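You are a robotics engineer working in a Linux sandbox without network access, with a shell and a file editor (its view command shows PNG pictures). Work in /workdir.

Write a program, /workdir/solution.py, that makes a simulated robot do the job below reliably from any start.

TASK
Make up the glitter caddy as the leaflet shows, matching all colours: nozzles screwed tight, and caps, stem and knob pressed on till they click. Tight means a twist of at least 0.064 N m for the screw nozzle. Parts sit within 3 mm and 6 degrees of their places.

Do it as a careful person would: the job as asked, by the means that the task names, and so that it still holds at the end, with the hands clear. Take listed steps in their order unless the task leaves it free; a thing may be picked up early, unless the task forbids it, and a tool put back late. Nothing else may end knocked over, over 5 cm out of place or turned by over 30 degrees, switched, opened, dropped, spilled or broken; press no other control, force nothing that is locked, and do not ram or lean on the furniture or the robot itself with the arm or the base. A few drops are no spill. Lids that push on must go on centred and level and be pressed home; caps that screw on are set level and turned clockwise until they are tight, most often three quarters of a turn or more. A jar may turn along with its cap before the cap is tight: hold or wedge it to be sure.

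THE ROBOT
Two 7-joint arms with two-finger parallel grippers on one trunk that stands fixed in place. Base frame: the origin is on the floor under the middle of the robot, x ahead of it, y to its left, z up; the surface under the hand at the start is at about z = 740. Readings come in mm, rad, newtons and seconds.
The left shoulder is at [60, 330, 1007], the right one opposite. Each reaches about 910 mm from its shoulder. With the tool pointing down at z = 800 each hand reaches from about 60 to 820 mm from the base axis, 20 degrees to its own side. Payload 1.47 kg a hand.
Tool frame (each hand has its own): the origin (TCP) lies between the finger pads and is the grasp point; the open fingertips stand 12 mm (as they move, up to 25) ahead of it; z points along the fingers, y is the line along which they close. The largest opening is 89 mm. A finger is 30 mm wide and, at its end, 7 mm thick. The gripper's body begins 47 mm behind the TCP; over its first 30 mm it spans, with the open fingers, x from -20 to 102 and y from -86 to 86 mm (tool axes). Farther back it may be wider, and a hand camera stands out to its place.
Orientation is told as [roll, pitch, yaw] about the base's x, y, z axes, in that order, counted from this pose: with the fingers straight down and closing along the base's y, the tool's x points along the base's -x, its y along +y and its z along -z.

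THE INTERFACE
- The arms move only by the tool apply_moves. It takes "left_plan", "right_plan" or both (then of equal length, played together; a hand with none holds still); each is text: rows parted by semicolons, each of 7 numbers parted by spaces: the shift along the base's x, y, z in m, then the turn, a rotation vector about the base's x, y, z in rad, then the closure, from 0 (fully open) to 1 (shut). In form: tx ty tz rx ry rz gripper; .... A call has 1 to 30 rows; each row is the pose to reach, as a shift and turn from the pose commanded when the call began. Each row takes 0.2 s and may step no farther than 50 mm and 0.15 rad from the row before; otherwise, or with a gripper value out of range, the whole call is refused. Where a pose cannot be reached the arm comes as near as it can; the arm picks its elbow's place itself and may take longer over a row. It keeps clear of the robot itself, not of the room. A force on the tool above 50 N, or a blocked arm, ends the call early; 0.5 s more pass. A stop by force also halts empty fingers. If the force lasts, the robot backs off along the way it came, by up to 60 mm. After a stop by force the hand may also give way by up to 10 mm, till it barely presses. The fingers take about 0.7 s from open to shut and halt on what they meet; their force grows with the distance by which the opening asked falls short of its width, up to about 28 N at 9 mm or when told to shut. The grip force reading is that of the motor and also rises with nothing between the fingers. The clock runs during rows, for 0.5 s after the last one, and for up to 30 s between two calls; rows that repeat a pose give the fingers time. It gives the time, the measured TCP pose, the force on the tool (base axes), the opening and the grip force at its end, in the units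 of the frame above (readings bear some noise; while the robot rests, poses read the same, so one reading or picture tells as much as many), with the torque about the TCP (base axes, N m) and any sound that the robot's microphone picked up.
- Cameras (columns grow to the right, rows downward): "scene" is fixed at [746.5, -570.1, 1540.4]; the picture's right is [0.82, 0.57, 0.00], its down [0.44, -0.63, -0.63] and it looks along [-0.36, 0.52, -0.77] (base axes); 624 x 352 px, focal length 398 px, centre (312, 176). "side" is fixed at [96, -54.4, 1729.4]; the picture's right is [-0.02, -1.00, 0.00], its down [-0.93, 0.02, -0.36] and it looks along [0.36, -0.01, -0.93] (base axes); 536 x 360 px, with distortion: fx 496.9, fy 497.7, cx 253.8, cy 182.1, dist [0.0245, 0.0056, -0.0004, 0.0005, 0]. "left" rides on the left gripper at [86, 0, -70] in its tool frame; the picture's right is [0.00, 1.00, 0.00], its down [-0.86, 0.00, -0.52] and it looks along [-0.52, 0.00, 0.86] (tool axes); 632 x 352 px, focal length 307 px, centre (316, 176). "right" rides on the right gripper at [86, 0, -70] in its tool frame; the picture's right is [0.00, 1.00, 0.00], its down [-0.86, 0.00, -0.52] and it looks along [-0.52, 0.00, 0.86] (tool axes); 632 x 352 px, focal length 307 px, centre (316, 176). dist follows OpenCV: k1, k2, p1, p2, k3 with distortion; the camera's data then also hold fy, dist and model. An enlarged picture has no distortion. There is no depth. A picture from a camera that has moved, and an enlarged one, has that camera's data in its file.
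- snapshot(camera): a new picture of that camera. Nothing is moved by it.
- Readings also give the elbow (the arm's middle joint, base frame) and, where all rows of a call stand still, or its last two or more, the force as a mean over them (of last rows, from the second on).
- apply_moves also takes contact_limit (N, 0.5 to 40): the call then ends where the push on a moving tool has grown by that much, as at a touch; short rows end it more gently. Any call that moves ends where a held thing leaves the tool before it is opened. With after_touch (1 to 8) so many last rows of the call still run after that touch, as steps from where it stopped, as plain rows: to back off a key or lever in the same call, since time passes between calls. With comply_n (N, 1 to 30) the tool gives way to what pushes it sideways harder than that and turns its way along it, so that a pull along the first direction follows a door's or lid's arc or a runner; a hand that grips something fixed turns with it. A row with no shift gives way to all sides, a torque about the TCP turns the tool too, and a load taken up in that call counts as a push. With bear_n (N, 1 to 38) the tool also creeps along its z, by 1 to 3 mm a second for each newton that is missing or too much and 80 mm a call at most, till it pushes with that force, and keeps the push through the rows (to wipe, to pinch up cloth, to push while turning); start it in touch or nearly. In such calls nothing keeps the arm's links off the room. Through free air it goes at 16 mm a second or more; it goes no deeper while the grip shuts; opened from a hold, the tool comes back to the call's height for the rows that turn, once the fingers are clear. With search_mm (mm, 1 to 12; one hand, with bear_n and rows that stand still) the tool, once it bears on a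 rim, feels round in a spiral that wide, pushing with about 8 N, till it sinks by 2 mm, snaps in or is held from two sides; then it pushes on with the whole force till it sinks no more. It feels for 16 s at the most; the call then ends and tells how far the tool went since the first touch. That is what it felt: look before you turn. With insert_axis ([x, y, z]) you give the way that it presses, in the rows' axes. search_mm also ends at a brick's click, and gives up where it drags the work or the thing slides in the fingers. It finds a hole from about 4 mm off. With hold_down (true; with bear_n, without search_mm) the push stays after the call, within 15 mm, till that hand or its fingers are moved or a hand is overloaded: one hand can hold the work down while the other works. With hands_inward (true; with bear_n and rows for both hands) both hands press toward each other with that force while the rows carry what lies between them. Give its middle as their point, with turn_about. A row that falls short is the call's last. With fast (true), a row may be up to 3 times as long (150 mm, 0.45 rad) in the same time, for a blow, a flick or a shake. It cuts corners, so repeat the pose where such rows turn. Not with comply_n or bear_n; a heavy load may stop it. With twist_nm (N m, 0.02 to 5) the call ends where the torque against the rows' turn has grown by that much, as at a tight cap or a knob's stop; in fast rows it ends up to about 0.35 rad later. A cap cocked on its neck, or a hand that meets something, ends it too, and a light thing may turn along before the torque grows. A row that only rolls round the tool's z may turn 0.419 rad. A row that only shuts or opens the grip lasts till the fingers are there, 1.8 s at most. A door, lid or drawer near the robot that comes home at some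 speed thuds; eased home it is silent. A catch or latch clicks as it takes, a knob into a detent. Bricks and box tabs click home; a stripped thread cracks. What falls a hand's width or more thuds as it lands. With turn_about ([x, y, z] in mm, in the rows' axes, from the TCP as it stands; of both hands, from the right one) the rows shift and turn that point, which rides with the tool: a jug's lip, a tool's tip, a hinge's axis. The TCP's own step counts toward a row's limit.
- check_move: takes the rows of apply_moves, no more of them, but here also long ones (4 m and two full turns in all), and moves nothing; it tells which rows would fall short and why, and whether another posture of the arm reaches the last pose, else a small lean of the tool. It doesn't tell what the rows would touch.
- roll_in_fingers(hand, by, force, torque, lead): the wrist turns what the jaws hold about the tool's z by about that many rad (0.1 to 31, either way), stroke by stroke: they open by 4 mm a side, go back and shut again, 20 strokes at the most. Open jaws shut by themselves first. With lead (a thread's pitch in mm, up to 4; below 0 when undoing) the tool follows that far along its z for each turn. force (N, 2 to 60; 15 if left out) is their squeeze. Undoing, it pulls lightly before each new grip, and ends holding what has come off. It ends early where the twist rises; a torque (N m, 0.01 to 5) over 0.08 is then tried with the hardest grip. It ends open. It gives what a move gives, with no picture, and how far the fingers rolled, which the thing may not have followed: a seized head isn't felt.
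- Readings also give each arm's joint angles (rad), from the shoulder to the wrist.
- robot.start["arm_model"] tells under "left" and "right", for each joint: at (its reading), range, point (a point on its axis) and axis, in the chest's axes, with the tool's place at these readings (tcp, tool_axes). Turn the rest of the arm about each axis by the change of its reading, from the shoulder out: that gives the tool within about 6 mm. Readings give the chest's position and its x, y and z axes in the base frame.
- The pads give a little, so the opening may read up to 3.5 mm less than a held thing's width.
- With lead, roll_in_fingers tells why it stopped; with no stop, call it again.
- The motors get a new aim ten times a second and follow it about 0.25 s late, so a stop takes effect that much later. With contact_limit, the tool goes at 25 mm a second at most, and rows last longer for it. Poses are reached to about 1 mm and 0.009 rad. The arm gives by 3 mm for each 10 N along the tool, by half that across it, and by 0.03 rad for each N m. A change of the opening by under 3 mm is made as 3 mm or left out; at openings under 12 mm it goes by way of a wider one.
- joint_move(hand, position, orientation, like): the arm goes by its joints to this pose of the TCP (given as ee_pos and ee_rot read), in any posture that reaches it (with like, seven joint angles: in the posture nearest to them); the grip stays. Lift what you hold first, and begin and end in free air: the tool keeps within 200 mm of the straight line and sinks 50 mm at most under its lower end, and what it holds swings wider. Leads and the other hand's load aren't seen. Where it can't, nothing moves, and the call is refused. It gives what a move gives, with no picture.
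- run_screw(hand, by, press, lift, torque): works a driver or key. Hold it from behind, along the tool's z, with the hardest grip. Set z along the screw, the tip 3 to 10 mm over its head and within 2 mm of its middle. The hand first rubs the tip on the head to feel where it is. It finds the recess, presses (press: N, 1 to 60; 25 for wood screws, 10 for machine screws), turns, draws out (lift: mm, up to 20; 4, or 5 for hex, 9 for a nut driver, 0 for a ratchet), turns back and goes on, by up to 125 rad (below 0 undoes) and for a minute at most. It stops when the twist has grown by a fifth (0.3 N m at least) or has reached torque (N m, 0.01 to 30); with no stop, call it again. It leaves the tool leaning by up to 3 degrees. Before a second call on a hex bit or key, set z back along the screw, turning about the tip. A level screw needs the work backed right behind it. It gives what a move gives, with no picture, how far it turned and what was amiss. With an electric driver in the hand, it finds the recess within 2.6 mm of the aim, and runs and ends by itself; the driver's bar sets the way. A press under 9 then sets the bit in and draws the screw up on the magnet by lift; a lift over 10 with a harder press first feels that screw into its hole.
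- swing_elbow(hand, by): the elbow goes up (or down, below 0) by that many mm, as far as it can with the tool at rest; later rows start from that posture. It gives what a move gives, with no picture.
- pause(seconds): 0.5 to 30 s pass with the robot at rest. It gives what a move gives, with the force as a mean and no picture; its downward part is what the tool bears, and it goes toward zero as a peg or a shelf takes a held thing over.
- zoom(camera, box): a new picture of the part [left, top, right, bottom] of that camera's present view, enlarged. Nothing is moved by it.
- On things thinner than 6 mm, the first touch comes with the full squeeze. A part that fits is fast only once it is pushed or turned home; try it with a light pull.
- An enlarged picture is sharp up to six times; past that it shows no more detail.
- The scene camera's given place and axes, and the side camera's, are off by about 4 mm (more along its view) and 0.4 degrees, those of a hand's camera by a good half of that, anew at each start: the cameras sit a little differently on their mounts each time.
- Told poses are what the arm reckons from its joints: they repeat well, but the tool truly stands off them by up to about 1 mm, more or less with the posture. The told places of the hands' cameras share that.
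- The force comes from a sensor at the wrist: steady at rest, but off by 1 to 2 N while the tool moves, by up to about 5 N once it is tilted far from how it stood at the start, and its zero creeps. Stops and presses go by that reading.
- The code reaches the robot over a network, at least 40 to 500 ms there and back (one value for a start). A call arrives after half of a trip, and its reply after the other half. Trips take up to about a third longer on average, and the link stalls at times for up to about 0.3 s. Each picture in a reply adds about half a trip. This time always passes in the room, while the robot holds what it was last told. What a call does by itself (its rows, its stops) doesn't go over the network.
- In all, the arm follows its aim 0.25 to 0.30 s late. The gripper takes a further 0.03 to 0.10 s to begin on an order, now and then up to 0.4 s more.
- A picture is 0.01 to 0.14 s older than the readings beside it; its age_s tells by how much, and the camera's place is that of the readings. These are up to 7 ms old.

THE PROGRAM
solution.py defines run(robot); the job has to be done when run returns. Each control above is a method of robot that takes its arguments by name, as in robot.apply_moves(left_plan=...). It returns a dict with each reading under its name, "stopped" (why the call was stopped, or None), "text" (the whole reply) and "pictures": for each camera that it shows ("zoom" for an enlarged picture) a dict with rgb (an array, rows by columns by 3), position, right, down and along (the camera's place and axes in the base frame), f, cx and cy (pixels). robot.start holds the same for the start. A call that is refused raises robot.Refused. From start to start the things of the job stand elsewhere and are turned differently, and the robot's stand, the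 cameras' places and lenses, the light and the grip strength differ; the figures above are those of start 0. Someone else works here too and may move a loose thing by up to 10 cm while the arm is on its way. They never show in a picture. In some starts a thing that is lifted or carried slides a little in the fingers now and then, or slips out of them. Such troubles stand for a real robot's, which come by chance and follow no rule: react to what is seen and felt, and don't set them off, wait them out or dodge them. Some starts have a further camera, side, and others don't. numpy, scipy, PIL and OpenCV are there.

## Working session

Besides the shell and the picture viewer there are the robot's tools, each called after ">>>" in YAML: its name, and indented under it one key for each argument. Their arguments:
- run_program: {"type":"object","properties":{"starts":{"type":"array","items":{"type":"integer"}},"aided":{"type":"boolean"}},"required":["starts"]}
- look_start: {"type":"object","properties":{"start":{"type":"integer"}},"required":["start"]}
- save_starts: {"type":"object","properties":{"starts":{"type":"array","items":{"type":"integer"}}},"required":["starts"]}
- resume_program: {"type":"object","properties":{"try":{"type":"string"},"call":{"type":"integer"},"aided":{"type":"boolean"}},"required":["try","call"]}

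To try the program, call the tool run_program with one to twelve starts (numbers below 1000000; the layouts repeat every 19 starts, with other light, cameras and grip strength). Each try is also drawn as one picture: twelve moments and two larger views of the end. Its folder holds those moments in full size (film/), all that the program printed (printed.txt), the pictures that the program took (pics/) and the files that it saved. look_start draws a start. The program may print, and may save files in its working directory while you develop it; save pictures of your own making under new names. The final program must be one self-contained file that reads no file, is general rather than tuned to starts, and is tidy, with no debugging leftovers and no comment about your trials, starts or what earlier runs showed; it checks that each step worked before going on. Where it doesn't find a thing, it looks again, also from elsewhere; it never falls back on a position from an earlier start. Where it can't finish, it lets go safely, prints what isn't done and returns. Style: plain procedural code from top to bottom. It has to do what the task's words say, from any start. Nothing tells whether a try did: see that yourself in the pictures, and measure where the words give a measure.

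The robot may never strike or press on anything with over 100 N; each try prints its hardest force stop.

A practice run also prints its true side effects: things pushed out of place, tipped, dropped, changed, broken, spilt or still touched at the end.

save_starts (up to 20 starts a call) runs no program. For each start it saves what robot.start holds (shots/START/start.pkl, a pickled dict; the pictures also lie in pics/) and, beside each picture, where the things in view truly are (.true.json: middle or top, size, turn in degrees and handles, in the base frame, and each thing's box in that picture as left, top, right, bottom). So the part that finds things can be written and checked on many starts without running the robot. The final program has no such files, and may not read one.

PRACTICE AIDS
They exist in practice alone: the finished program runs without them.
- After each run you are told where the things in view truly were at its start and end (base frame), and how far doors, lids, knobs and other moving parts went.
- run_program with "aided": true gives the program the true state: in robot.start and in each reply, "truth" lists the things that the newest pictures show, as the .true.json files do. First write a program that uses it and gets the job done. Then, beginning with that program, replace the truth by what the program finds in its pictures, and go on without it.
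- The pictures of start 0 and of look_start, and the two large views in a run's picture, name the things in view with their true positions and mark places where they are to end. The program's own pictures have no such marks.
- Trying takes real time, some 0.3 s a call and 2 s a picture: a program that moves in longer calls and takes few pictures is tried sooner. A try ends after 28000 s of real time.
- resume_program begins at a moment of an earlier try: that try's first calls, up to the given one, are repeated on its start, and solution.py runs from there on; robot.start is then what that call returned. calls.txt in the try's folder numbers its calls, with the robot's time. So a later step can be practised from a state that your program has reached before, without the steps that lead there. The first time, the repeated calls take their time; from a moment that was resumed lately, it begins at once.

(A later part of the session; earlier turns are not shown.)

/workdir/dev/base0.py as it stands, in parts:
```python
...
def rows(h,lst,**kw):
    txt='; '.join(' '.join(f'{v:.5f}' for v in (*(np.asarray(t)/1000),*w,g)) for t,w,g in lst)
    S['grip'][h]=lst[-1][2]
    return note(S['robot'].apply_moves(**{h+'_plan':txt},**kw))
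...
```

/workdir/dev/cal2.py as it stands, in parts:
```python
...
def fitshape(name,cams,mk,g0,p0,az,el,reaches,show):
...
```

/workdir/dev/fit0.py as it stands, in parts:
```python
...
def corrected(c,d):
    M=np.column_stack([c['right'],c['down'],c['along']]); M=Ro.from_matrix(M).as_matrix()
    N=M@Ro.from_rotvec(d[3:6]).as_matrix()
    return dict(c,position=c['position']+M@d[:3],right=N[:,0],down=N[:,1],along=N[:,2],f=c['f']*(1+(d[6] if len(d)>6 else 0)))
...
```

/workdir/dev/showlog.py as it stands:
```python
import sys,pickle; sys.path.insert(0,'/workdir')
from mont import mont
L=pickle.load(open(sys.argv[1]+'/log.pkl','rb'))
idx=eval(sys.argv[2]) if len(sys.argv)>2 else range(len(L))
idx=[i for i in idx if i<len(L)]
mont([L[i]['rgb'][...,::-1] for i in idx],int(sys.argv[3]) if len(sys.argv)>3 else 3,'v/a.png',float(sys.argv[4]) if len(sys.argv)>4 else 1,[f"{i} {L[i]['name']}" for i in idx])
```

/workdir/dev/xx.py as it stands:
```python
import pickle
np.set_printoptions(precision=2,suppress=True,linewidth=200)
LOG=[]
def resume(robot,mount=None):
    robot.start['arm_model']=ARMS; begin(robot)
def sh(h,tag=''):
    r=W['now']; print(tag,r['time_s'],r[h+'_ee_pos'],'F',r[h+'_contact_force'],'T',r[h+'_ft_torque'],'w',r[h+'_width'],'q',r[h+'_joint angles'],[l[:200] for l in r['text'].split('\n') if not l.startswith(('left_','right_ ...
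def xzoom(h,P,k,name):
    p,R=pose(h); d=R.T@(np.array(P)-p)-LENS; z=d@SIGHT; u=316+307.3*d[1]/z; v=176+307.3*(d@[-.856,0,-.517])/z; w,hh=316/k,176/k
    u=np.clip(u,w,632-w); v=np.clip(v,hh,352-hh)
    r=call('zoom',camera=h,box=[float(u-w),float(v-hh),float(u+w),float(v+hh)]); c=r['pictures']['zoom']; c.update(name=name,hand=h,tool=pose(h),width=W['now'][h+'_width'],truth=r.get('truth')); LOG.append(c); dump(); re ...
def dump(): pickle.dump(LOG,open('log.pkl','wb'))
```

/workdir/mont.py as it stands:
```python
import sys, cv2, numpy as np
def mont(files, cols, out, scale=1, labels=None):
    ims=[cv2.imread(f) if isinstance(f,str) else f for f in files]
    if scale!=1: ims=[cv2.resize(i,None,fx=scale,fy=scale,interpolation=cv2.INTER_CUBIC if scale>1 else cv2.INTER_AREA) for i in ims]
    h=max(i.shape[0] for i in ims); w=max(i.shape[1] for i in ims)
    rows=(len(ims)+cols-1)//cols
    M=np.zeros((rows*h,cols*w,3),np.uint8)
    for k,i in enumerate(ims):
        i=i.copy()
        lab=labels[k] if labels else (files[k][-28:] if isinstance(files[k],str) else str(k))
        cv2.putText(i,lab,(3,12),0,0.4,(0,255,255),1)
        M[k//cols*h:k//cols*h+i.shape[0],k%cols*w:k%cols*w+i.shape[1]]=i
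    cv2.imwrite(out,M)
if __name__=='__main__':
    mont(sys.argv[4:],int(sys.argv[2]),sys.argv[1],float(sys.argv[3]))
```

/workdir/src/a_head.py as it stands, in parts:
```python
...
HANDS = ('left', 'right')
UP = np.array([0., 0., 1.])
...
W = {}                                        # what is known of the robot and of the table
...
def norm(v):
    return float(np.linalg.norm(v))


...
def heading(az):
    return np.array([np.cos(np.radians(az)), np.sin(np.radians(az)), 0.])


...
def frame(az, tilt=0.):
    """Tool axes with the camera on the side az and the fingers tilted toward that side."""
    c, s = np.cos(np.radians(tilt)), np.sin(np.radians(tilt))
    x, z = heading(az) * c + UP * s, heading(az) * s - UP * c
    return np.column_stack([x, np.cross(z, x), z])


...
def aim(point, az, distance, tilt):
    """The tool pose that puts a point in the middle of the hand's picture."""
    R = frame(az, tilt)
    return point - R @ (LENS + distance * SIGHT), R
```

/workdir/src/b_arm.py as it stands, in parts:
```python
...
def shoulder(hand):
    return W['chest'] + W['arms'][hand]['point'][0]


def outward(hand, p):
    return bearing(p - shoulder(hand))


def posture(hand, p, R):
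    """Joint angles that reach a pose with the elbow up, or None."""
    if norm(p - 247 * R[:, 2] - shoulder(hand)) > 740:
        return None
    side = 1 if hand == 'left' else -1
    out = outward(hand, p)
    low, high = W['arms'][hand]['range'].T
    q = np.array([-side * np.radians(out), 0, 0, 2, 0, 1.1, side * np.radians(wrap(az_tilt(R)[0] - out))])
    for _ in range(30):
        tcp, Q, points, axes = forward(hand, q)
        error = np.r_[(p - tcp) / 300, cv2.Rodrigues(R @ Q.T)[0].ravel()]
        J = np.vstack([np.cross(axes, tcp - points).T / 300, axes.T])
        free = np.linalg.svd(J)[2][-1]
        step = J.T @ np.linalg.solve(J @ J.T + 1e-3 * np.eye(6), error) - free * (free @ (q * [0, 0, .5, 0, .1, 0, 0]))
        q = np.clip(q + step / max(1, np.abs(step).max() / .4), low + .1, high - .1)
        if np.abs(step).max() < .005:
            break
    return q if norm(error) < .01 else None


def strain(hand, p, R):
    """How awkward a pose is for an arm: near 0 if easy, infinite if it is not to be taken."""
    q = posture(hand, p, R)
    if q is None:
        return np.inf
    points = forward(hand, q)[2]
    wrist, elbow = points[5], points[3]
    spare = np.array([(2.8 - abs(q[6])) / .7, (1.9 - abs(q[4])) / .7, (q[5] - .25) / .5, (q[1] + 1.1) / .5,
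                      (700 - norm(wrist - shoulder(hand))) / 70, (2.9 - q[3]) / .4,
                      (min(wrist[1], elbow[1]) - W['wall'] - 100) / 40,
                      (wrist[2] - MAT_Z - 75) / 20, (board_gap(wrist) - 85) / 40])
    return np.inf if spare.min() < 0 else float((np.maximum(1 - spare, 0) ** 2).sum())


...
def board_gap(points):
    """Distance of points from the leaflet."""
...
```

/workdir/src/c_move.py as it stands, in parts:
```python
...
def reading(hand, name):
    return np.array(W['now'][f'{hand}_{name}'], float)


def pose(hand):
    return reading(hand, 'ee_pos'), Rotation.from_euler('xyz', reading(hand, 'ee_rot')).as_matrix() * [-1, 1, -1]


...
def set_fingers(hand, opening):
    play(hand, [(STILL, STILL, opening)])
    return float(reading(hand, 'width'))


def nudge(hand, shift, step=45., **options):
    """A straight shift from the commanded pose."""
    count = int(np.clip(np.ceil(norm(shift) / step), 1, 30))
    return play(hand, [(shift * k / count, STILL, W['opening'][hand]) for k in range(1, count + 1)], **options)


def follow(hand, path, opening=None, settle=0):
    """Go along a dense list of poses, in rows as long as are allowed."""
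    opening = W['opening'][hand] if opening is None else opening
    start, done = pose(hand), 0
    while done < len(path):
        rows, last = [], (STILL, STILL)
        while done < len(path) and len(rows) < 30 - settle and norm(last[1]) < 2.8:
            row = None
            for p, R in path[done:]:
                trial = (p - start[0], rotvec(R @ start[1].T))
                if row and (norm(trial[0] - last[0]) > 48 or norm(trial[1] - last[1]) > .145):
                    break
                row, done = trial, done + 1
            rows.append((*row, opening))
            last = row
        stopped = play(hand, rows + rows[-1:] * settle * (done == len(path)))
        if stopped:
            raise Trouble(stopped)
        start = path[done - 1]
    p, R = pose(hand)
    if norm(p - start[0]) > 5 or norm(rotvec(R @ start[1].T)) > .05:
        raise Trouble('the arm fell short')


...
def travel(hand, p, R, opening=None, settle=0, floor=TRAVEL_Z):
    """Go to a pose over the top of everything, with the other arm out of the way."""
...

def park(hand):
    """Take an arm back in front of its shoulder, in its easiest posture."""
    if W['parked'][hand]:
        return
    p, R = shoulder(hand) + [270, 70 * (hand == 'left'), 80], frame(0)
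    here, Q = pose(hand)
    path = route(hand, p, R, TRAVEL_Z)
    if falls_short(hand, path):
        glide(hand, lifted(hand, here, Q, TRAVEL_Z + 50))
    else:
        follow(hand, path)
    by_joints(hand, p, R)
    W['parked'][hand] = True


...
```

```bash
cd /workdir; rm v/a.png; cut -c1-250 runs/018_start0/printed.txt; python3 dev/showlog.py runs/018_start0 "range(14)" 3 0.75; tail -1 runs/018_start0/calls.txt
```

```text
nozzle 50 -30 [565.49 -15.62 879.31] 0.0 [0.39 0.68 0.05 1.38 0.5  1.27 1.11]
 233.6 [565.5, -15.5, 878.3] F [-0.3, -0.1, -0.3] T [-0.01, -0.02, 0.01] w 88.9 q [0.367, 0.675, 0.079, 1.393, 0.48, 1.258, 1.112] []
nozzle -130 -30 [514.51 -76.38 879.31] 0.0 [ 0.94  0.64 -0.05  1.45 -0.52  1.22 -1.14]
 240.2 [514.6, -76.6, 879.8] F [-0.1, 0.1, 0.5] T [-0.04, 0.01, -0.02] w 88.9 q [0.686, 0.663, 0.309, 1.431, -0.724, 1.307, -1.042] []
stem 50 -40 [418.69 106.72 902.61] 0.0 [0.24 0.15 0.   2.13 0.65 1.28 0.79]
 247.0 [418.6, 107.2, 902.1] F [-0.4, 0.0, -0.4] T [-0.03, -0.02, 0.01] w 88.9 q [0.262, 0.145, -0.017, 2.133, 0.646, 1.285, 0.789] []
stem -120 -30 [314.28 -40.26 918.45] 0.0 [ 1.18  0.22 -0.    1.93 -0.42  1.35 -0.75]
 253.6 [314.2, -40.4, 918.8] F [0.1, 0.3, 0.5] T [-0.07, 0.03, -0.01] w 88.9 q [0.747, 0.248, 0.471, 1.918, -0.518, 1.4, -0.674] []
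stem 0 20 [341.88  32.   950.77] 0.0 [ 0.88 -0.32  0.05  2.49 -0.37  0.79  1.16]
 258.3 [342.7, 31.6, 950.8] F [-0.5, 0.3, -0.1] T [-0.04, -0.08, -0.03] w 88.9 q [0.426, -0.363, 0.48, 2.499, -0.161, 0.75, 1.004] []
knob 50 -35 [368.63 242.57 829.75] 0.0 [-0.01  0.05 -0.01  2.44  0.5   1.13  0.53]
 262.1 [368.6, 242.7, 829.2] F [-0.4, 0.1, -0.4] T [-0.05, -0.02, 0.02] w 88.9 q [0.129, 0.058, -0.143, 2.44, 0.506, 1.133, 0.522] []
knob -100 -30 [310.55 122.07 835.79] 0.0 [ 0.92  0.02  0.01  2.44 -0.42  1.1  -0.54]
 267.8 [310.2, 122.1, 836.1] F [0.3, 0.2, 0.6] T [-0.08, 0.05, 0.02] w 88.9 q [0.613, 0.021, 0.316, 2.438, -0.426, 1.103, -0.538] []
knob -30 25 [298.85 200.36 856.2 ] inf None
cap 40 30 [ 390.98 -151.67  849.49] 3.932894946851818e-06 [ 1.18  0.62 -0.05  1.57 -0.52  1.16  2.1 ]
joint_move was refused: it found no way there; nothing moved
cap -100 0 [ 414.93 -146.43  854.2 ] 0.0 [ 0.93  0.53 -0.    1.65  0.    0.96 -0.82]
 272.2 [415.8, -146.0, 854.8] F [0.0, 0.3, 0.1] T [-0.04, 0.0, 0.0] w 88.9 q [0.688, 0.55, 0.295, 1.642, -0.183, 0.981, -0.698] []
caddy 0 30 [457.32 -17.   904.49] 0.15812564671218216 [ 0.81  0.09 -0.01  2.25 -0.75  0.55  1.4 ]
 276.4 [456.7, -17.3, 904.3] F [-0.7, 0.2, -0.1] T [-0.03, -0.1, -0.03] w 88.9 q [0.744, 0.087, 0.059, 2.253, -0.775, 0.552, 1.414] []
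lean -40 30 [ 612.43 -119.71  887.49] 0.0 [ 0.54  0.38 -0.05  1.87 -0.67  0.81  1.65]
 284.2 [612.3, -119.6, 887.7] F [0.5, -1.2, 0.4] T [0.17, 0.09, 0.06] w 88.9 q [0.052, 0.435, 0.522, 1.843, -0.909, 0.944, 1.782] []
lean -90 -20 [ 639.   -216.6   868.87] 0.0 [0.05 0.48 0.03 1.71 0.41 0.96 1.41]
 287.5 [639.1, -216.9, 869.1] F [0.0, 0.2, -0.8] T [0.01, -0.02, 0.01] w 88.9 q [-0.428, 0.559, 0.609, 1.73, 0.045, 0.901, 1.644] []
lean 100 10 [ 637.15 -131.49  891.72] 0.0 [ 0.26  0.53  0.01  1.55  0.19  1.05 -1.57]
 294.9 [637.3, -131.4, 891.4] F [0.1, 0.2, -0.4] T [-0.01, 0.02, 0.0] w 88.9 q [0.225, 0.525, 0.061, 1.557, 0.166, 1.045, -1.548] []
 299.3 [329.6, -330.1, 1087.1] F [0.3, -0.3, -0.1] T [0.04, 0.04, 0.0] w 88.9 q [0.002, -0.709, 0.0, 2.3, -0.002, 1.548, -0.002] []
191 299.3 s joint_move
```

View /workdir/v/a.png

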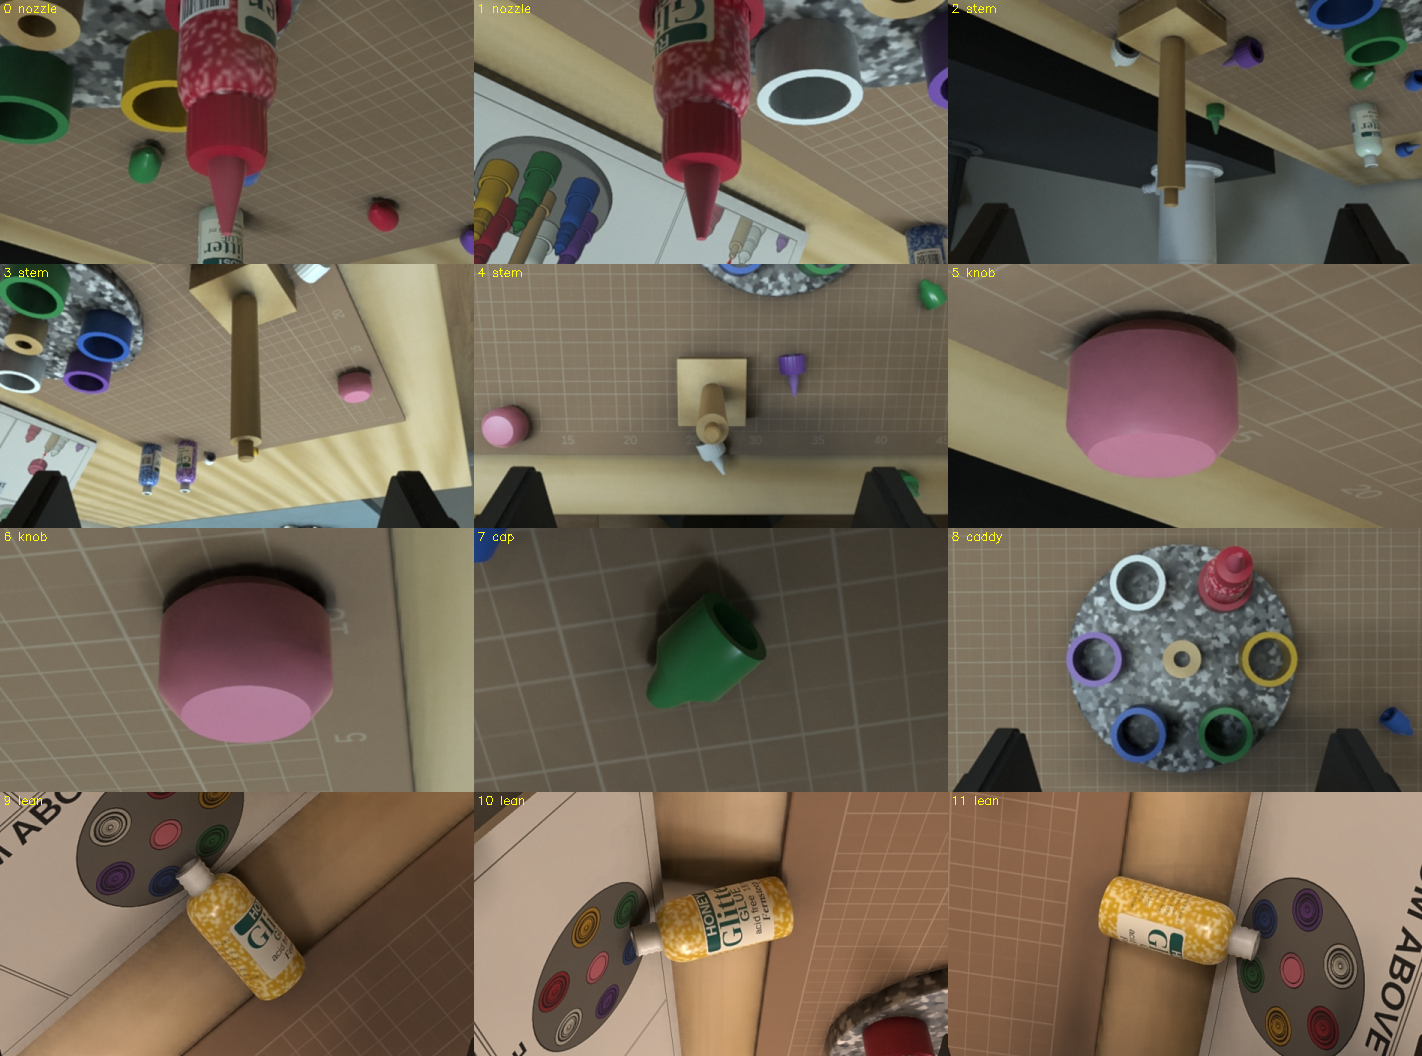

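```bash
cd /workdir/dev; python3 - <<'E'
src=open('cal2.py').read().split("ims=[]\n")[0]
exec(src)
C=pickle.load(open('/workdir/runs/018_start0/log.pkl','rb'))
ims=[]
ims+=fitshape('knob',[C[5],C[6],B[22]],lambda g:[(0,g[0]),(g[1],g[2]),(g[3],g[2]),(g[4],g[5])],[11,4,15,16,22,11],[322,187,746],0,np.pi/2,(20,15,10,8,5,4,3,3),(0,1))
ims+=fitshape('stem',[C[2],C[3],C[4],B[27]],lambda g:[(20,g[0]),(g[1],g[0]),(g[1],g[2]),(g[3],g[2])],[7.5,118,4,128],[354,32,746],0,np.pi/2,(15,12,10,8,6,5,4,3,3),(0,1,2))
ims+=fitshape('nozzle',[C[0],C[1]],lambda g:[(0,g[0]),(g[1],g[0]),(g[1],g[2]),(g[3],g[4])],[9.75,12.6,5.3,31,1.1],[540,-45,811],0,np.pi/2,(10,8,6,5,4,3,3),(0,1))
best=None
a=np.radians(-50)
for az in (130,140,-40,-50,40,-140):
    pass
mont(ims,3,'/workdir/v/a.png')
c=corrected(C[7],m)
def back(c,u,v,z):
    d=c['along']+c['right']*(u-c['cx'])/c['f']+c['down']*(v-c['cy'])/c['f']; return c['position']+d*(z-c['position'][2])/d[2]
b=back(c,(733-474)/.75,(627-528)/.75,753.5); t=back(c,(657-474)/.75,(697-528)/.75,753.5); print(b,t); d=t-b
ims=fitshape('cap',[C[7]],lambda g:[(0,7.55),(11.4,7.55),(16.4,4.1),(20.7,g[0])],[2],b,np.arctan2(d[1],d[0]),0,(20,15,10,8,5,4,3,3),(0,))
c=corrected(C[4],m); print([back(c,(u-474)/.75,(v-264)/.75,762) for u,v in((677,359),(747,359),(747,425),(677,425))])
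E
```

```text
knob [318.281 187.508 747.07 ] [-0.008 -0.028  1.   ] mid [318.201 187.222 757.119] 0.2637126176056309
   [[0.0, 11.96], [3.23, 15.01], [15.53, 15.01], [20.11, 11.37]]
   [ 9.113  9.334  4.479  0.005  0.001 -0.53  -0.761 -0.002  0.006]
stem [345.349  30.371 743.13 ] [0.001 0.001 1.   ] mid [345.44   30.451 805.316] 0.2435935185945714
   [[20.0, 7.92], [115.98, 7.92], [115.98, 3.92], [124.37, 3.92]]
   [-1.995 -4.302 -0.011  1.68   0.007  3.191  0.003 -1.877  0.009 -1.075 -0.004  7.775]
nozzle [541.236 -44.296 810.355] [-0.003 -0.002  1.   ] mid [541.191 -44.325 825.92 ] 0.3141744548390676
   [[0.0, 9.77], [12.73, 9.77], [12.73, 5.12], [31.13, 1.05]]
   [-0.011  0.009 -0.044  0.351 -0.009  0.044]
[ 410.527 -135.945  753.5  ] [ 425.994 -124.145  753.5  ]
cap [ 410.465 -134.941  751.506] [ 0.788  0.615 -0.025] mid [ 418.625 -128.58   751.249] 0.37087138424030985
   [[0.0, 7.55], [11.4, 7.55], [16.4, 4.1], [20.7, 2.21]]
   [-0. -0. -0.]
[array([370.682,  54.258, 762.   ]), array([370.851,   3.167, 762.   ]), array([320.986,   2.114, 762.   ]), array([320.828,  54.925, 762.   ])]
```

View /workdir/v/a.png

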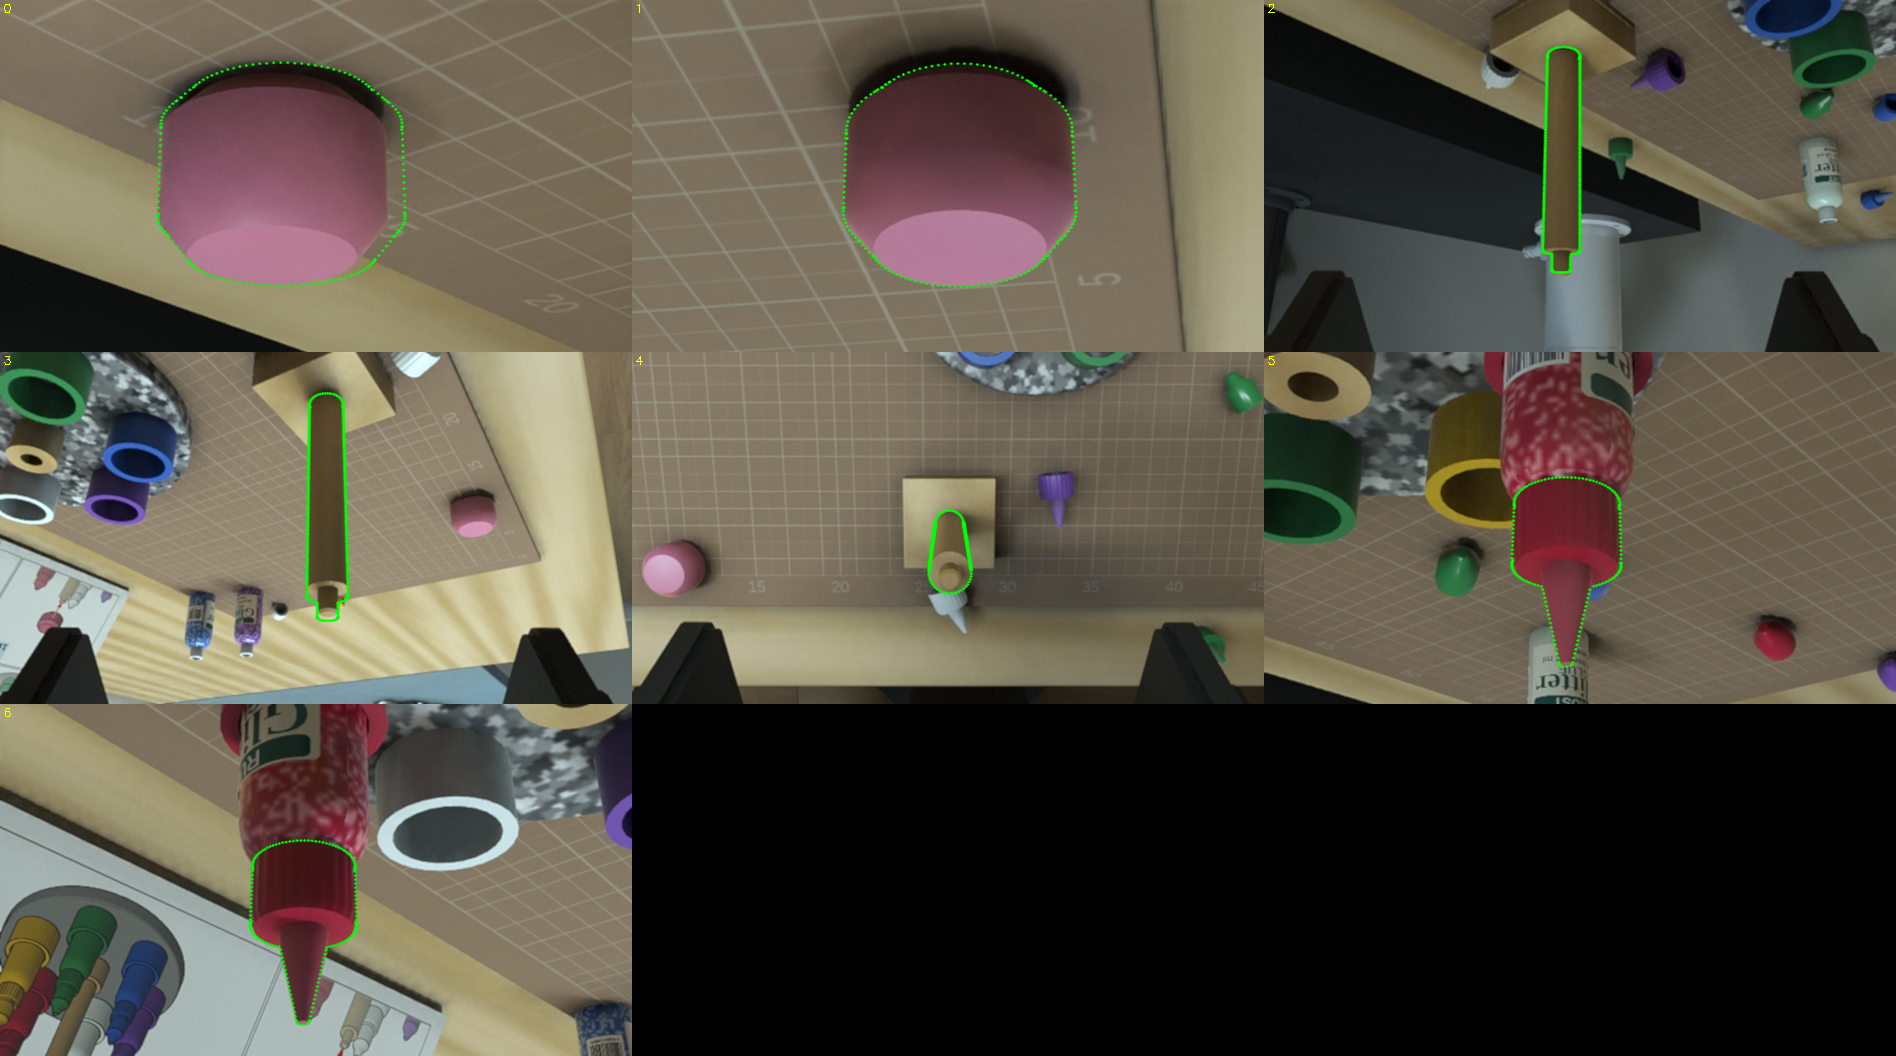

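```bash
cd /workdir; python3 - <<'E'
s=open('src/c_move.py').read()
s=s.replace("""    p, R = shoulder(hand) + [270, 70 * (hand == 'left'), 80], frame(0)
""","""    p, R = berth(hand), frame(0)
""")
s=s.replace('''def park(hand):
    """Take an arm back in front of its shoulder, in its easiest posture."""''','''def park(hand):
    """Take an arm back to its berth, in its easiest posture."""''')
open('src/c_move.py','w').write(s)
s=open('src/b_arm.py').read()
s=s.replace('''def posture(hand, p, R):''','''def berth(hand):
    """Where a hand waits while the other one works."""
    return np.array([280, 490 if hand == 'left' else max(-490, W['wall'] + 150), 1100.])


def posture(hand, p, R):''')
s=s.replace('''(board_gap(wrist) - 85) / 40])''','''(board_gap(wrist) - 85) / 40,
                      (norm((wrist - berth(HANDS[hand == 'left']))[:2]) - 210) / 60])''')
open('src/b_arm.py','w').write(s)
E
cat > dev/e12.py <<'E'
def tr(P,d=25): 
    return [(t['name'],t['centre'],t['tilt']) for t in W['now'].get('truth',[]) if norm(np.array(t['centre'][:2])-P[:2])<d]
def press(h,top,N,az):
    R=frame(az); travel(h,top+UP*(24.4+15),R,0); xzoom(h,top,3,'before press')
    nudge(h,-UP*25,1.5,contact_limit=3); sh(h,'touch')
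    for k in range(N):
        F=reading(h,'contact_force')
        nudge(h,np.array([F[0]*.1,F[1]*.1,-1.])-heading(outward(h,top))*.35*(F[2]>1)); sh(h,f'p{k}')
        if W['clicks'] or reading(h,'contact_force')[2]>42: break
    xzoom(h,top,3,'pressed'); print(tr(top))
    for k in range(2): nudge(h,-UP); sh(h,'more')
    nudge(h,UP*40); W['clicks']=0; sh(h,'up')
def run(robot):
    resume(robot); h='left'; W['wall']=-690
    base=np.array([410.5,-134.9,753.5]); a=np.array([.788,.615,0])
    R=frame(218); travel(h,base+7*a+UP*(24.3-6+30),R,32); nudge(h,-UP*30,3,contact_limit=3); sh(h,'down'); print(set_fingers(h,0))
    inb=pose(h)[1].T@(base-pose(h)[0]); xzoom(h,base,3.5,'gripped')
    base=np.array([400,130,753.5]); a=heading(60); R=frame(240)
    travel(h,base-R@inb+UP*10,R); nudge(h,-UP*14,2,contact_limit=2); sh(h,'laid'); set_fingers(h,30); nudge(h,UP*40)
    R=frame(240,60); A=base+6*a+UP*(-7.5+1.5); p=A-R@[-15,0,24.6]
    travel(h,p+UP*30,R,30,2); xzoom(h,base+10*a,4,'pre'); print(tr(base))
    nudge(h,-UP*30,3,contact_limit=3); sh(h,'down'); print(set_fingers(h,0)); inb=pose(h)[1].T@(base-pose(h)[0]); print(inb)
    top=np.array([540.5,-44.8,841.5]); R=frame(50,-30)
    travel(h,top+UP*6-R@inb,R,settle=2); xzoom(h,top+UP*5,3,'over'); print(tr(top))
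    nudge(h,-UP*28,1.5,contact_limit=2); sh(h,'on'); print('base z',pose(h)[0]+R@inb); xzoom(h,top-UP*5,3,'on')
    set_fingers(h,27); xzoom(h,top-UP*5,3,'released'); print(tr(top))
    press(h,top+UP*6,16,0)
    p,R=aim(top-UP*10,50,170,-30); travel(h,p,R,89,2); xzoom(h,top-UP*10,3,'done'); print(tr(top))
E
cat src/a_head.py src/b_arm.py src/c_move.py dev/arms.py dev/xx.py dev/e12.py > solution.py
```

```text
(no output)
```

>>> resume_program:
  try: "018_start0"
  call: 191
  aided: true

```text
start 0: the program ran to its end; ended at 365 s after 53 calls; force stops 0; side effects: none; picture: runs/019_start0/film.png
truly, at the start (base frame, mm): cup caddy middle [491.0, -16.0, 762.0], turned -90.0 degrees; glitter bottle middle [594.0, 112.0, 777.0], turned -176.0 degrees; glitter bottle middle [639.0, -142.0, 761.0], turned -38.0 degrees; glitter bottle middle [586.0, -334.0, 777.0], turned -15.0 degrees; glitter bottle middle [596.0, 231.0, 777.0], turned -152.0 degrees; glitter bottle middle [548.0, 245.0, 777.0], turned 23.0 degrees; glitter bottle middle [391.0, -214.0, 777.0], turned 105.0 degrees; screw nozzle middle [442.0, 208.0, 756.0], turned 49.0 degrees; nozzle cap middle [466.0, -259.0, 753.0], turned 42.0 degrees; screw nozzle middle [542.0, -295.0, 756.0], turned 11.0 degrees; nozzle cap middle [481.0, 288.0, 753.0], turned -3.0 degrees; screw nozzle middle [267.0, -128.0, 755.0], turned -151.0 degrees; nozzle cap middle [416.0, -127.0, 753.0], turned 14.0 degrees; screw nozzle middle [396.0, -402.0, 750.0], turned 120.0 degrees; nozzle cap middle [444.0, -167.0, 753.0], turned -99.0 degrees; screw nozzle middle [357.0, -34.0, 756.0], turned 5.0 degrees
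truly, at the end (base frame, mm): cup caddy middle [492.0, -17.0, 762.0], turned -91.0 degrees; glitter bottle middle [540.0, -45.0, 789.0], turned 35.0 degrees; glitter bottle middle [639.0, -142.0, 761.0], turned -38.0 degrees; glitter bottle middle [586.0, -334.0, 777.0], turned -15.0 degrees; glitter bottle middle [548.0, 245.0, 777.0], turned 23.0 degrees; glitter bottle middle [391.0, -214.0, 777.0], turned 105.0 degrees; screw nozzle middle [540.0, -45.0, 826.0], turned 59.0 degrees; nozzle cap middle [468.0, -259.0, 753.0], turned -12.0 degrees; screw nozzle middle [541.0, -293.0, 756.0], turned 104.0 degrees; nozzle cap middle [482.0, 290.0, 753.0], turned 76.0 degrees; screw nozzle middle [267.0, -128.0, 755.0], turned -151.0 degrees; nozzle cap middle [507.0, -48.0, 765.0], turned 109.0 degrees; screw nozzle middle [396.0, -402.0, 750.0], turned 120.0 degrees; nozzle cap middle [446.0, -169.0, 753.0], turned -39.0 degrees; screw nozzle middle [357.0, -32.0, 756.0], turned 97.0 degrees; nozzle cap middle [491.0, -332.0, 753.0], turned -13.0 degrees
.6, 866.5] F [-0.2, 0.5, 3.9] T [-0.01, 0.11, 0.0] w 14.0 q [0.325, 0.609, 0.431, 1.548, -0.274, 1.051, 0.831] []
p3 349.0 [540.3, -44.4, 866.5] F [-0.2, 0.4, 5.0] T [-0.06, 0.07, 0.01] w 14.0 q [0.323, 0.606, 0.433, 1.553, -0.274, 1.045, 0.831] []
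p4 349.9 [540.3, -44.3, 866.5] F [-0.4, 0.5, 6.5] T [-0.04, 0.11, 0.01] w 14.0 q [0.323, 0.606, 0.433, 1.553, -0.272, 1.044, 0.829] []
p5 350.7 [540.4, -44.4, 866.5] F [-0.5, 0.7, 7.8] T [-0.03, 0.14, 0.0] w 14.0 q [0.323, 0.606, 0.433, 1.552, -0.272, 1.045, 0.829] []
p6 351.5 [540.2, -44.2, 866.5] F [-0.4, 0.3, 9.1] T [-0.04, 0.12, 0.0] w 14.0 q [0.321, 0.604, 0.433, 1.557, -0.272, 1.04, 0.829] []
p7 352.4 [540.2, -44.3, 866.5] F [-0.5, 0.4, 10.4] T [-0.02, 0.14, 0.0] w 14.0 q [0.321, 0.604, 0.433, 1.557, -0.272, 1.04, 0.829] []
p8 353.2 [540.4, -44.3, 866.4] F [-0.8, 0.8, 11.8] T [-0.02, 0.19, 0.01] w 14.0 q [0.321, 0.604, 0.433, 1.557, -0.272, 1.04, 0.829] []
p9 354.1 [540.0, -44.4, 866.5] F [-0.1, 0.6, 12.9] T [-0.04, 0.1, 0.01] w 14.0 q [0.321, 0.6, 0.433, 1.564, -0.274, 1.033, 0.831] []
p10 354.9 [540.1, -44.3, 866.4] F [-0.6, 0.5, 14.3] T [-0.03, 0.19, 0.01] w 14.0 q [0.319, 0.6, 0.433, 1.564, -0.272, 1.033, 0.829] []
p11 355.8 [539.4, -44.0, 866.3] F [0.1, 0.2, 14.9] T [-0.05, 0.13, 0.01] w 14.0 q [0.319, 0.597, 0.433, 1.571, -0.272, 1.026, 0.831] []
p12 356.6 [539.5, -43.9, 866.2] F [-0.3, 0.0, 16.0] T [-0.07, 0.18, 0.01] w 14.0 q [0.318, 0.597, 0.435, 1.571, -0.271, 1.026, 0.829] []
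p13 357.4 [539.4, -44.0, 866.2] F [0.1, 0.7, 17.5] T [-0.03, 0.2, 0.01] w 14.0 q [0.319, 0.597, 0.433, 1.571, -0.272, 1.026, 0.831] []
p14 358.3 [539.5, -44.1, 866.2] F [-0.3, 1.0, 18.9] T [-0.01, 0.21, 0.0] w 14.0 q [0.319, 0.597, 0.433, 1.571, -0.272, 1.026, 0.831] []
p15 359.1 [539.4, -44.0, 866.2] F [0.1, 0.5, 19.7] T [-0.05, 0.18, 0.01] w 14.0 q [0.318, 0.595, 0.433, 1.574, -0.272, 1.021, 0.831] []
[('glitter bottle', [539.0, -46.0, 790.0], 4), ('screw nozzle', [536.0, -46.0, 827.0], 4), ('nozzle cap', [532.0, -45.0, 842.0], 32)]
more 360.1 [539.4, -44.0, 866.2] F [-0.1, 0.8, 21.0] T [-0.05, 0.22, 0.01] w 14.0 q [0.318, 0.595, 0.433, 1.574, -0.272, 1.021, 0.831] []
more 360.9 [539.7, -44.1, 866.2] F [-0.1, 0.9, 22.3] T [-0.03, 0.23, 0.0] w 14.0 q [0.318, 0.595, 0.433, 1.574, -0.272, 1.019, 0.831] []
up 361.9 [536.1, -40.6, 889.3] F [0.2, 0.5, 0.2] T [-0.07, 0.04, 0.0] w 14.0 q [0.318, 0.56, 0.438, 1.553, -0.253, 1.087, 0.819] []
[('glitter bottle', [540.0, -45.0, 789.0], 0), ('screw nozzle', [540.0, -45.0, 826.0], 0)]
```

```bash
cd /workdir; rm v/a.png; cut -c1-330 runs/019_start0/printed.txt | sed 's/ q \[[^]]*\]//'; python3 dev/showlog.py runs/019_start0 "range(14)" 3 0.75; tail -1 runs/019_start0/calls.txt
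```

```text
down 309.8 [416.4, -130.8, 772.1] F [-0.1, 0.3, 0.0] T [-0.04, -0.01, 0.0] w 32.0 []
14.0
laid 316.4 [403.5, 136.3, 771.8] F [0.0, 0.5, 0.3] T [-0.06, 0.01, 0.0] w 14.0 ["stopped in row 7 (left hand): the force on the tool changed by as much as was asked; the commanded pose now lies on the row's line, as far along as the tool got"]
[('nozzle cap', [404.0, 138.0, 753.0], 90)]
down 324.8 [410.0, 146.8, 772.2] F [-1.0, -0.2, -0.4] T [-0.03, -0.05, 0.1] w 30.0 []
14.0
[-6.32  0.06 26.38]
[('glitter bottle', [540.0, -45.0, 789.0], 0), ('screw nozzle', [540.0, -45.0, 826.0], 0), ('nozzle cap', [540.0, -45.0, 859.0], 0)]
on 337.7 [552.3, -30.2, 845.6] F [-0.3, 0.1, -0.3] T [-0.03, -0.03, 0.02] w 14.0 ["stopped in row 16 (left hand): the force on the tool changed by as much as was asked; the commanded pose now lies on the row's line, as far along as the tool got"]
base z [540.35 -44.54 825.92]
[('glitter bottle', [540.0, -45.0, 789.0], 0), ('screw nozzle', [540.0, -45.0, 826.0], 0), ('nozzle cap', [540.0, -45.0, 836.0], 0)]
touch 345.7 [540.9, -45.0, 867.0] F [0.2, 0.2, -0.1] T [-0.02, 0.03, 0.0] w 14.0 ["stopped in row 16 (left hand): the force on the tool changed by as much as was asked; the commanded pose now lies on the row's line, as far along as the tool got"]
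p0 346.5 [541.0, -45.2, 866.8] F [0.2, 0.3, 1.2] T [-0.02, 0.06, 0.0] w 14.0 []
p1 347.4 [540.3, -44.6, 866.5] F [-0.3, 0.4, 2.5] T [-0.05, 0.05, 0.0] w 14.0 []
p2 348.2 [540.4, -44.6, 866.5] F [-0.2, 0.5, 3.9] T [-0.01, 0.11, 0.0] w 14.0 []
p3 349.0 [540.3, -44.4, 866.5] F [-0.2, 0.4, 5.0] T [-0.06, 0.07, 0.01] w 14.0 []
p4 349.9 [540.3, -44.3, 866.5] F [-0.4, 0.5, 6.5] T [-0.04, 0.11, 0.01] w 14.0 []
p5 350.7 [540.4, -44.4, 866.5] F [-0.5, 0.7, 7.8] T [-0.03, 0.14, 0.0] w 14.0 []
p6 351.5 [540.2, -44.2, 866.5] F [-0.4, 0.3, 9.1] T [-0.04, 0.12, 0.0] w 14.0 []
p7 352.4 [540.2, -44.3, 866.5] F [-0.5, 0.4, 10.4] T [-0.02, 0.14, 0.0] w 14.0 []
p8 353.2 [540.4, -44.3, 866.4] F [-0.8, 0.8, 11.8] T [-0.02, 0.19, 0.01] w 14.0 []
p9 354.1 [540.0, -44.4, 866.5] F [-0.1, 0.6, 12.9] T [-0.04, 0.1, 0.01] w 14.0 []
p10 354.9 [540.1, -44.3, 866.4] F [-0.6, 0.5, 14.3] T [-0.03, 0.19, 0.01] w 14.0 []
p11 355.8 [539.4, -44.0, 866.3] F [0.1, 0.2, 14.9] T [-0.05, 0.13, 0.01] w 14.0 []
p12 356.6 [539.5, -43.9, 866.2] F [-0.3, 0.0, 16.0] T [-0.07, 0.18, 0.01] w 14.0 []
p13 357.4 [539.4, -44.0, 866.2] F [0.1, 0.7, 17.5] T [-0.03, 0.2, 0.01] w 14.0 []
p14 358.3 [539.5, -44.1, 866.2] F [-0.3, 1.0, 18.9] T [-0.01, 0.21, 0.0] w 14.0 []
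p15 359.1 [539.4, -44.0, 866.2] F [0.1, 0.5, 19.7] T [-0.05, 0.18, 0.01] w 14.0 []
[('glitter bottle', [539.0, -46.0, 790.0], 4), ('screw nozzle', [536.0, -46.0, 827.0], 4), ('nozzle cap', [532.0, -45.0, 842.0], 32)]
more 360.1 [539.4, -44.0, 866.2] F [-0.1, 0.8, 21.0] T [-0.05, 0.22, 0.01] w 14.0 []
more 360.9 [539.7, -44.1, 866.2] F [-0.1, 0.9, 22.3] T [-0.03, 0.23, 0.0] w 14.0 []
up 361.9 [536.1, -40.6, 889.3] F [0.2, 0.5, 0.2] T [-0.07, 0.04, 0.0] w 14.0 []
[('glitter bottle', [540.0, -45.0, 789.0], 0), ('screw nozzle', [540.0, -45.0, 826.0], 0)]
244 364.8 s zoom
```

View /workdir/v/a.png

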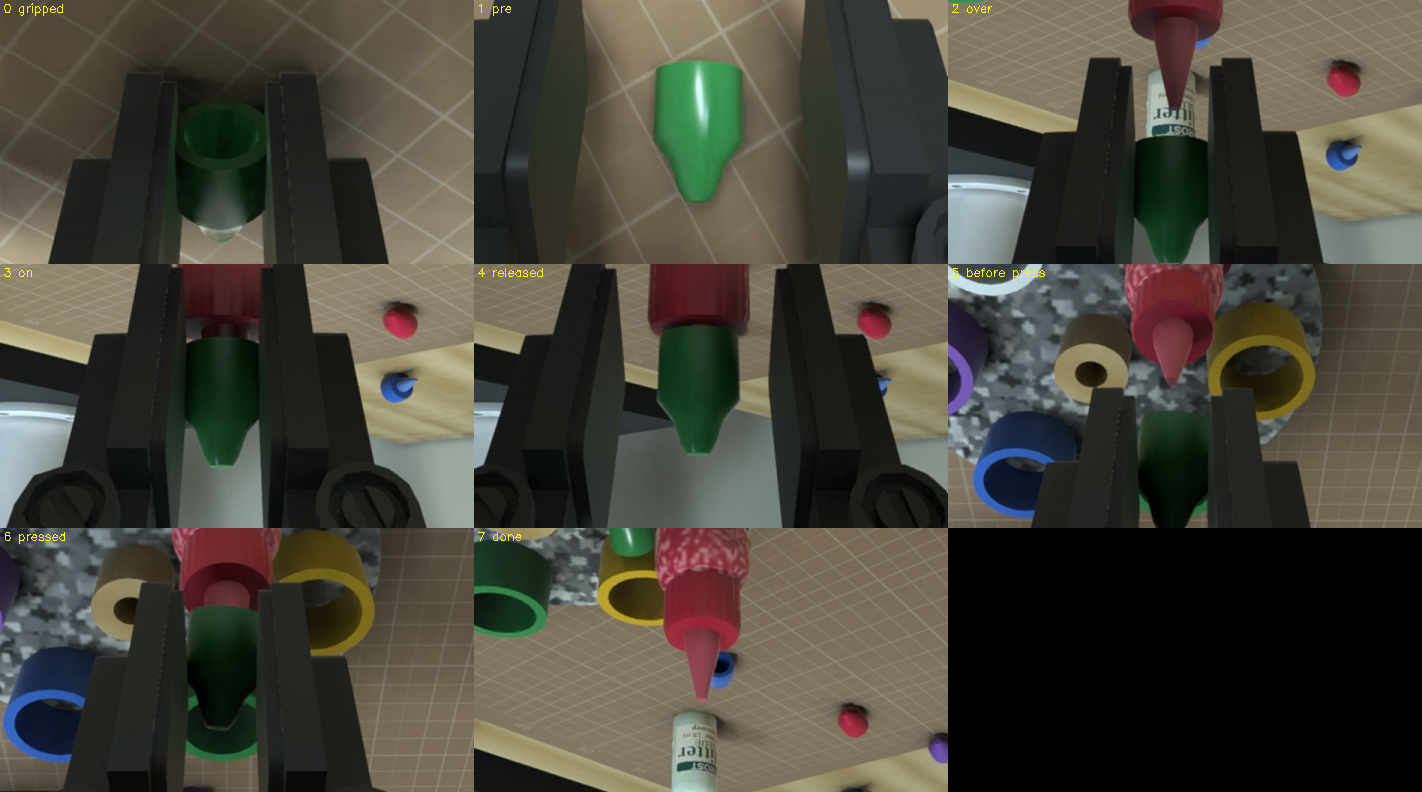

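```bash
cd /workdir; python3 - <<'E'
s=open('src/c_move.py').read()
s=s.replace('''def follow(hand, path, opening=None, settle=0):
    """Go along a dense list of poses, in rows as long as are allowed."""
    opening = W['opening'][hand] if opening is None else opening
    start, done = pose(hand), 0
''','''def follow(hand, path, opening=None, settle=0):
    """Go along a dense list of poses in rows as long as are allowed; the fingers move once it is high."""
    fingers = W['opening'][hand]
    high = min(max(p[2] for p, _ in path) - 1, 1000)
    start, done = pose(hand), 0
''')
s=s.replace('''            rows.append((*row, opening))
''','''            if opening is not None and start[0][2] + last[0][2] > min(high - 30, path[0][0][2] + 60):
                fingers = opening
            rows.append((*row, fingers))
''')
open('src/c_move.py','w').write(s)
s=open('dev/e12.py').read()
i=s.index('def press'); j=s.index('def run')
s=s[:i]+'''def press(h,top,az):
    nudge(h,UP*45); set_fingers(h,0); R=frame(az); travel(h,top+UP*(24.4+12),R,0); xzoom(h,top,3,'before press')
    nudge(h,-UP*25,2,contact_limit=3); sh(h,'touch'); W['clicks']=0
    d=-UP-heading(outward(h,top))*.35
    for k in range(12):
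        nudge(h,d*3); sh(h,f'p{k}')
        if W['clicks'] or reading(h,'contact_force')[2]>42: break
    xzoom(h,top,3,'pressed'); print(tr(top))
    nudge(h,d*2); sh(h,'more'); k+=1.7
    nudge(h,-d*3*k); sh(h,'back'); nudge(h,UP*30); W['clicks']=0; sh(h,'up')
'''+s[j:]
s=s.replace("press(h,top+UP*6,16,0)","press(h,top+UP*6,0)")
s+='''    S0=np.array([345.5,29.5,746]); R=frame(0)
    travel(h,S0+UP*125+UP*30,R,34,2); xzoom(h,S0+UP*100,2,'stem'); nudge(h,-UP*47,5,contact_limit=3); print(set_fingers(h,0)); sh(h,'stem gripped'); xzoom(h,S0+UP*60,1.6,'stem gripped')
    for k in range(3): nudge(h,UP*6); sh(h,'lift')
    nudge(h,UP*20,contact_limit=20); sh(h,'lift'); xzoom(h,S0+UP*60,2,'lifted')
    H=np.array([492.7,-17.5,776]); travel(h,H+UP*(108+12),R,settle=2,floor=965); xzoom(h,H,4,'over hub')
    nudge(h,-UP*26,1.5,contact_limit=3); sh(h,'stem down'); xzoom(h,H,4,'in hub')
    d=-UP-heading(outward(h,H))*.35
    for k in range(4): nudge(h,d*2.5); sh(h,f's{k}')
    xzoom(h,H,4,'pushed')
'''
open('dev/e12.py','w').write(s)
E
cat src/a_head.py src/b_arm.py src/c_move.py dev/arms.py dev/xx.py dev/e12.py > solution.py
```

```text
(no output)
```

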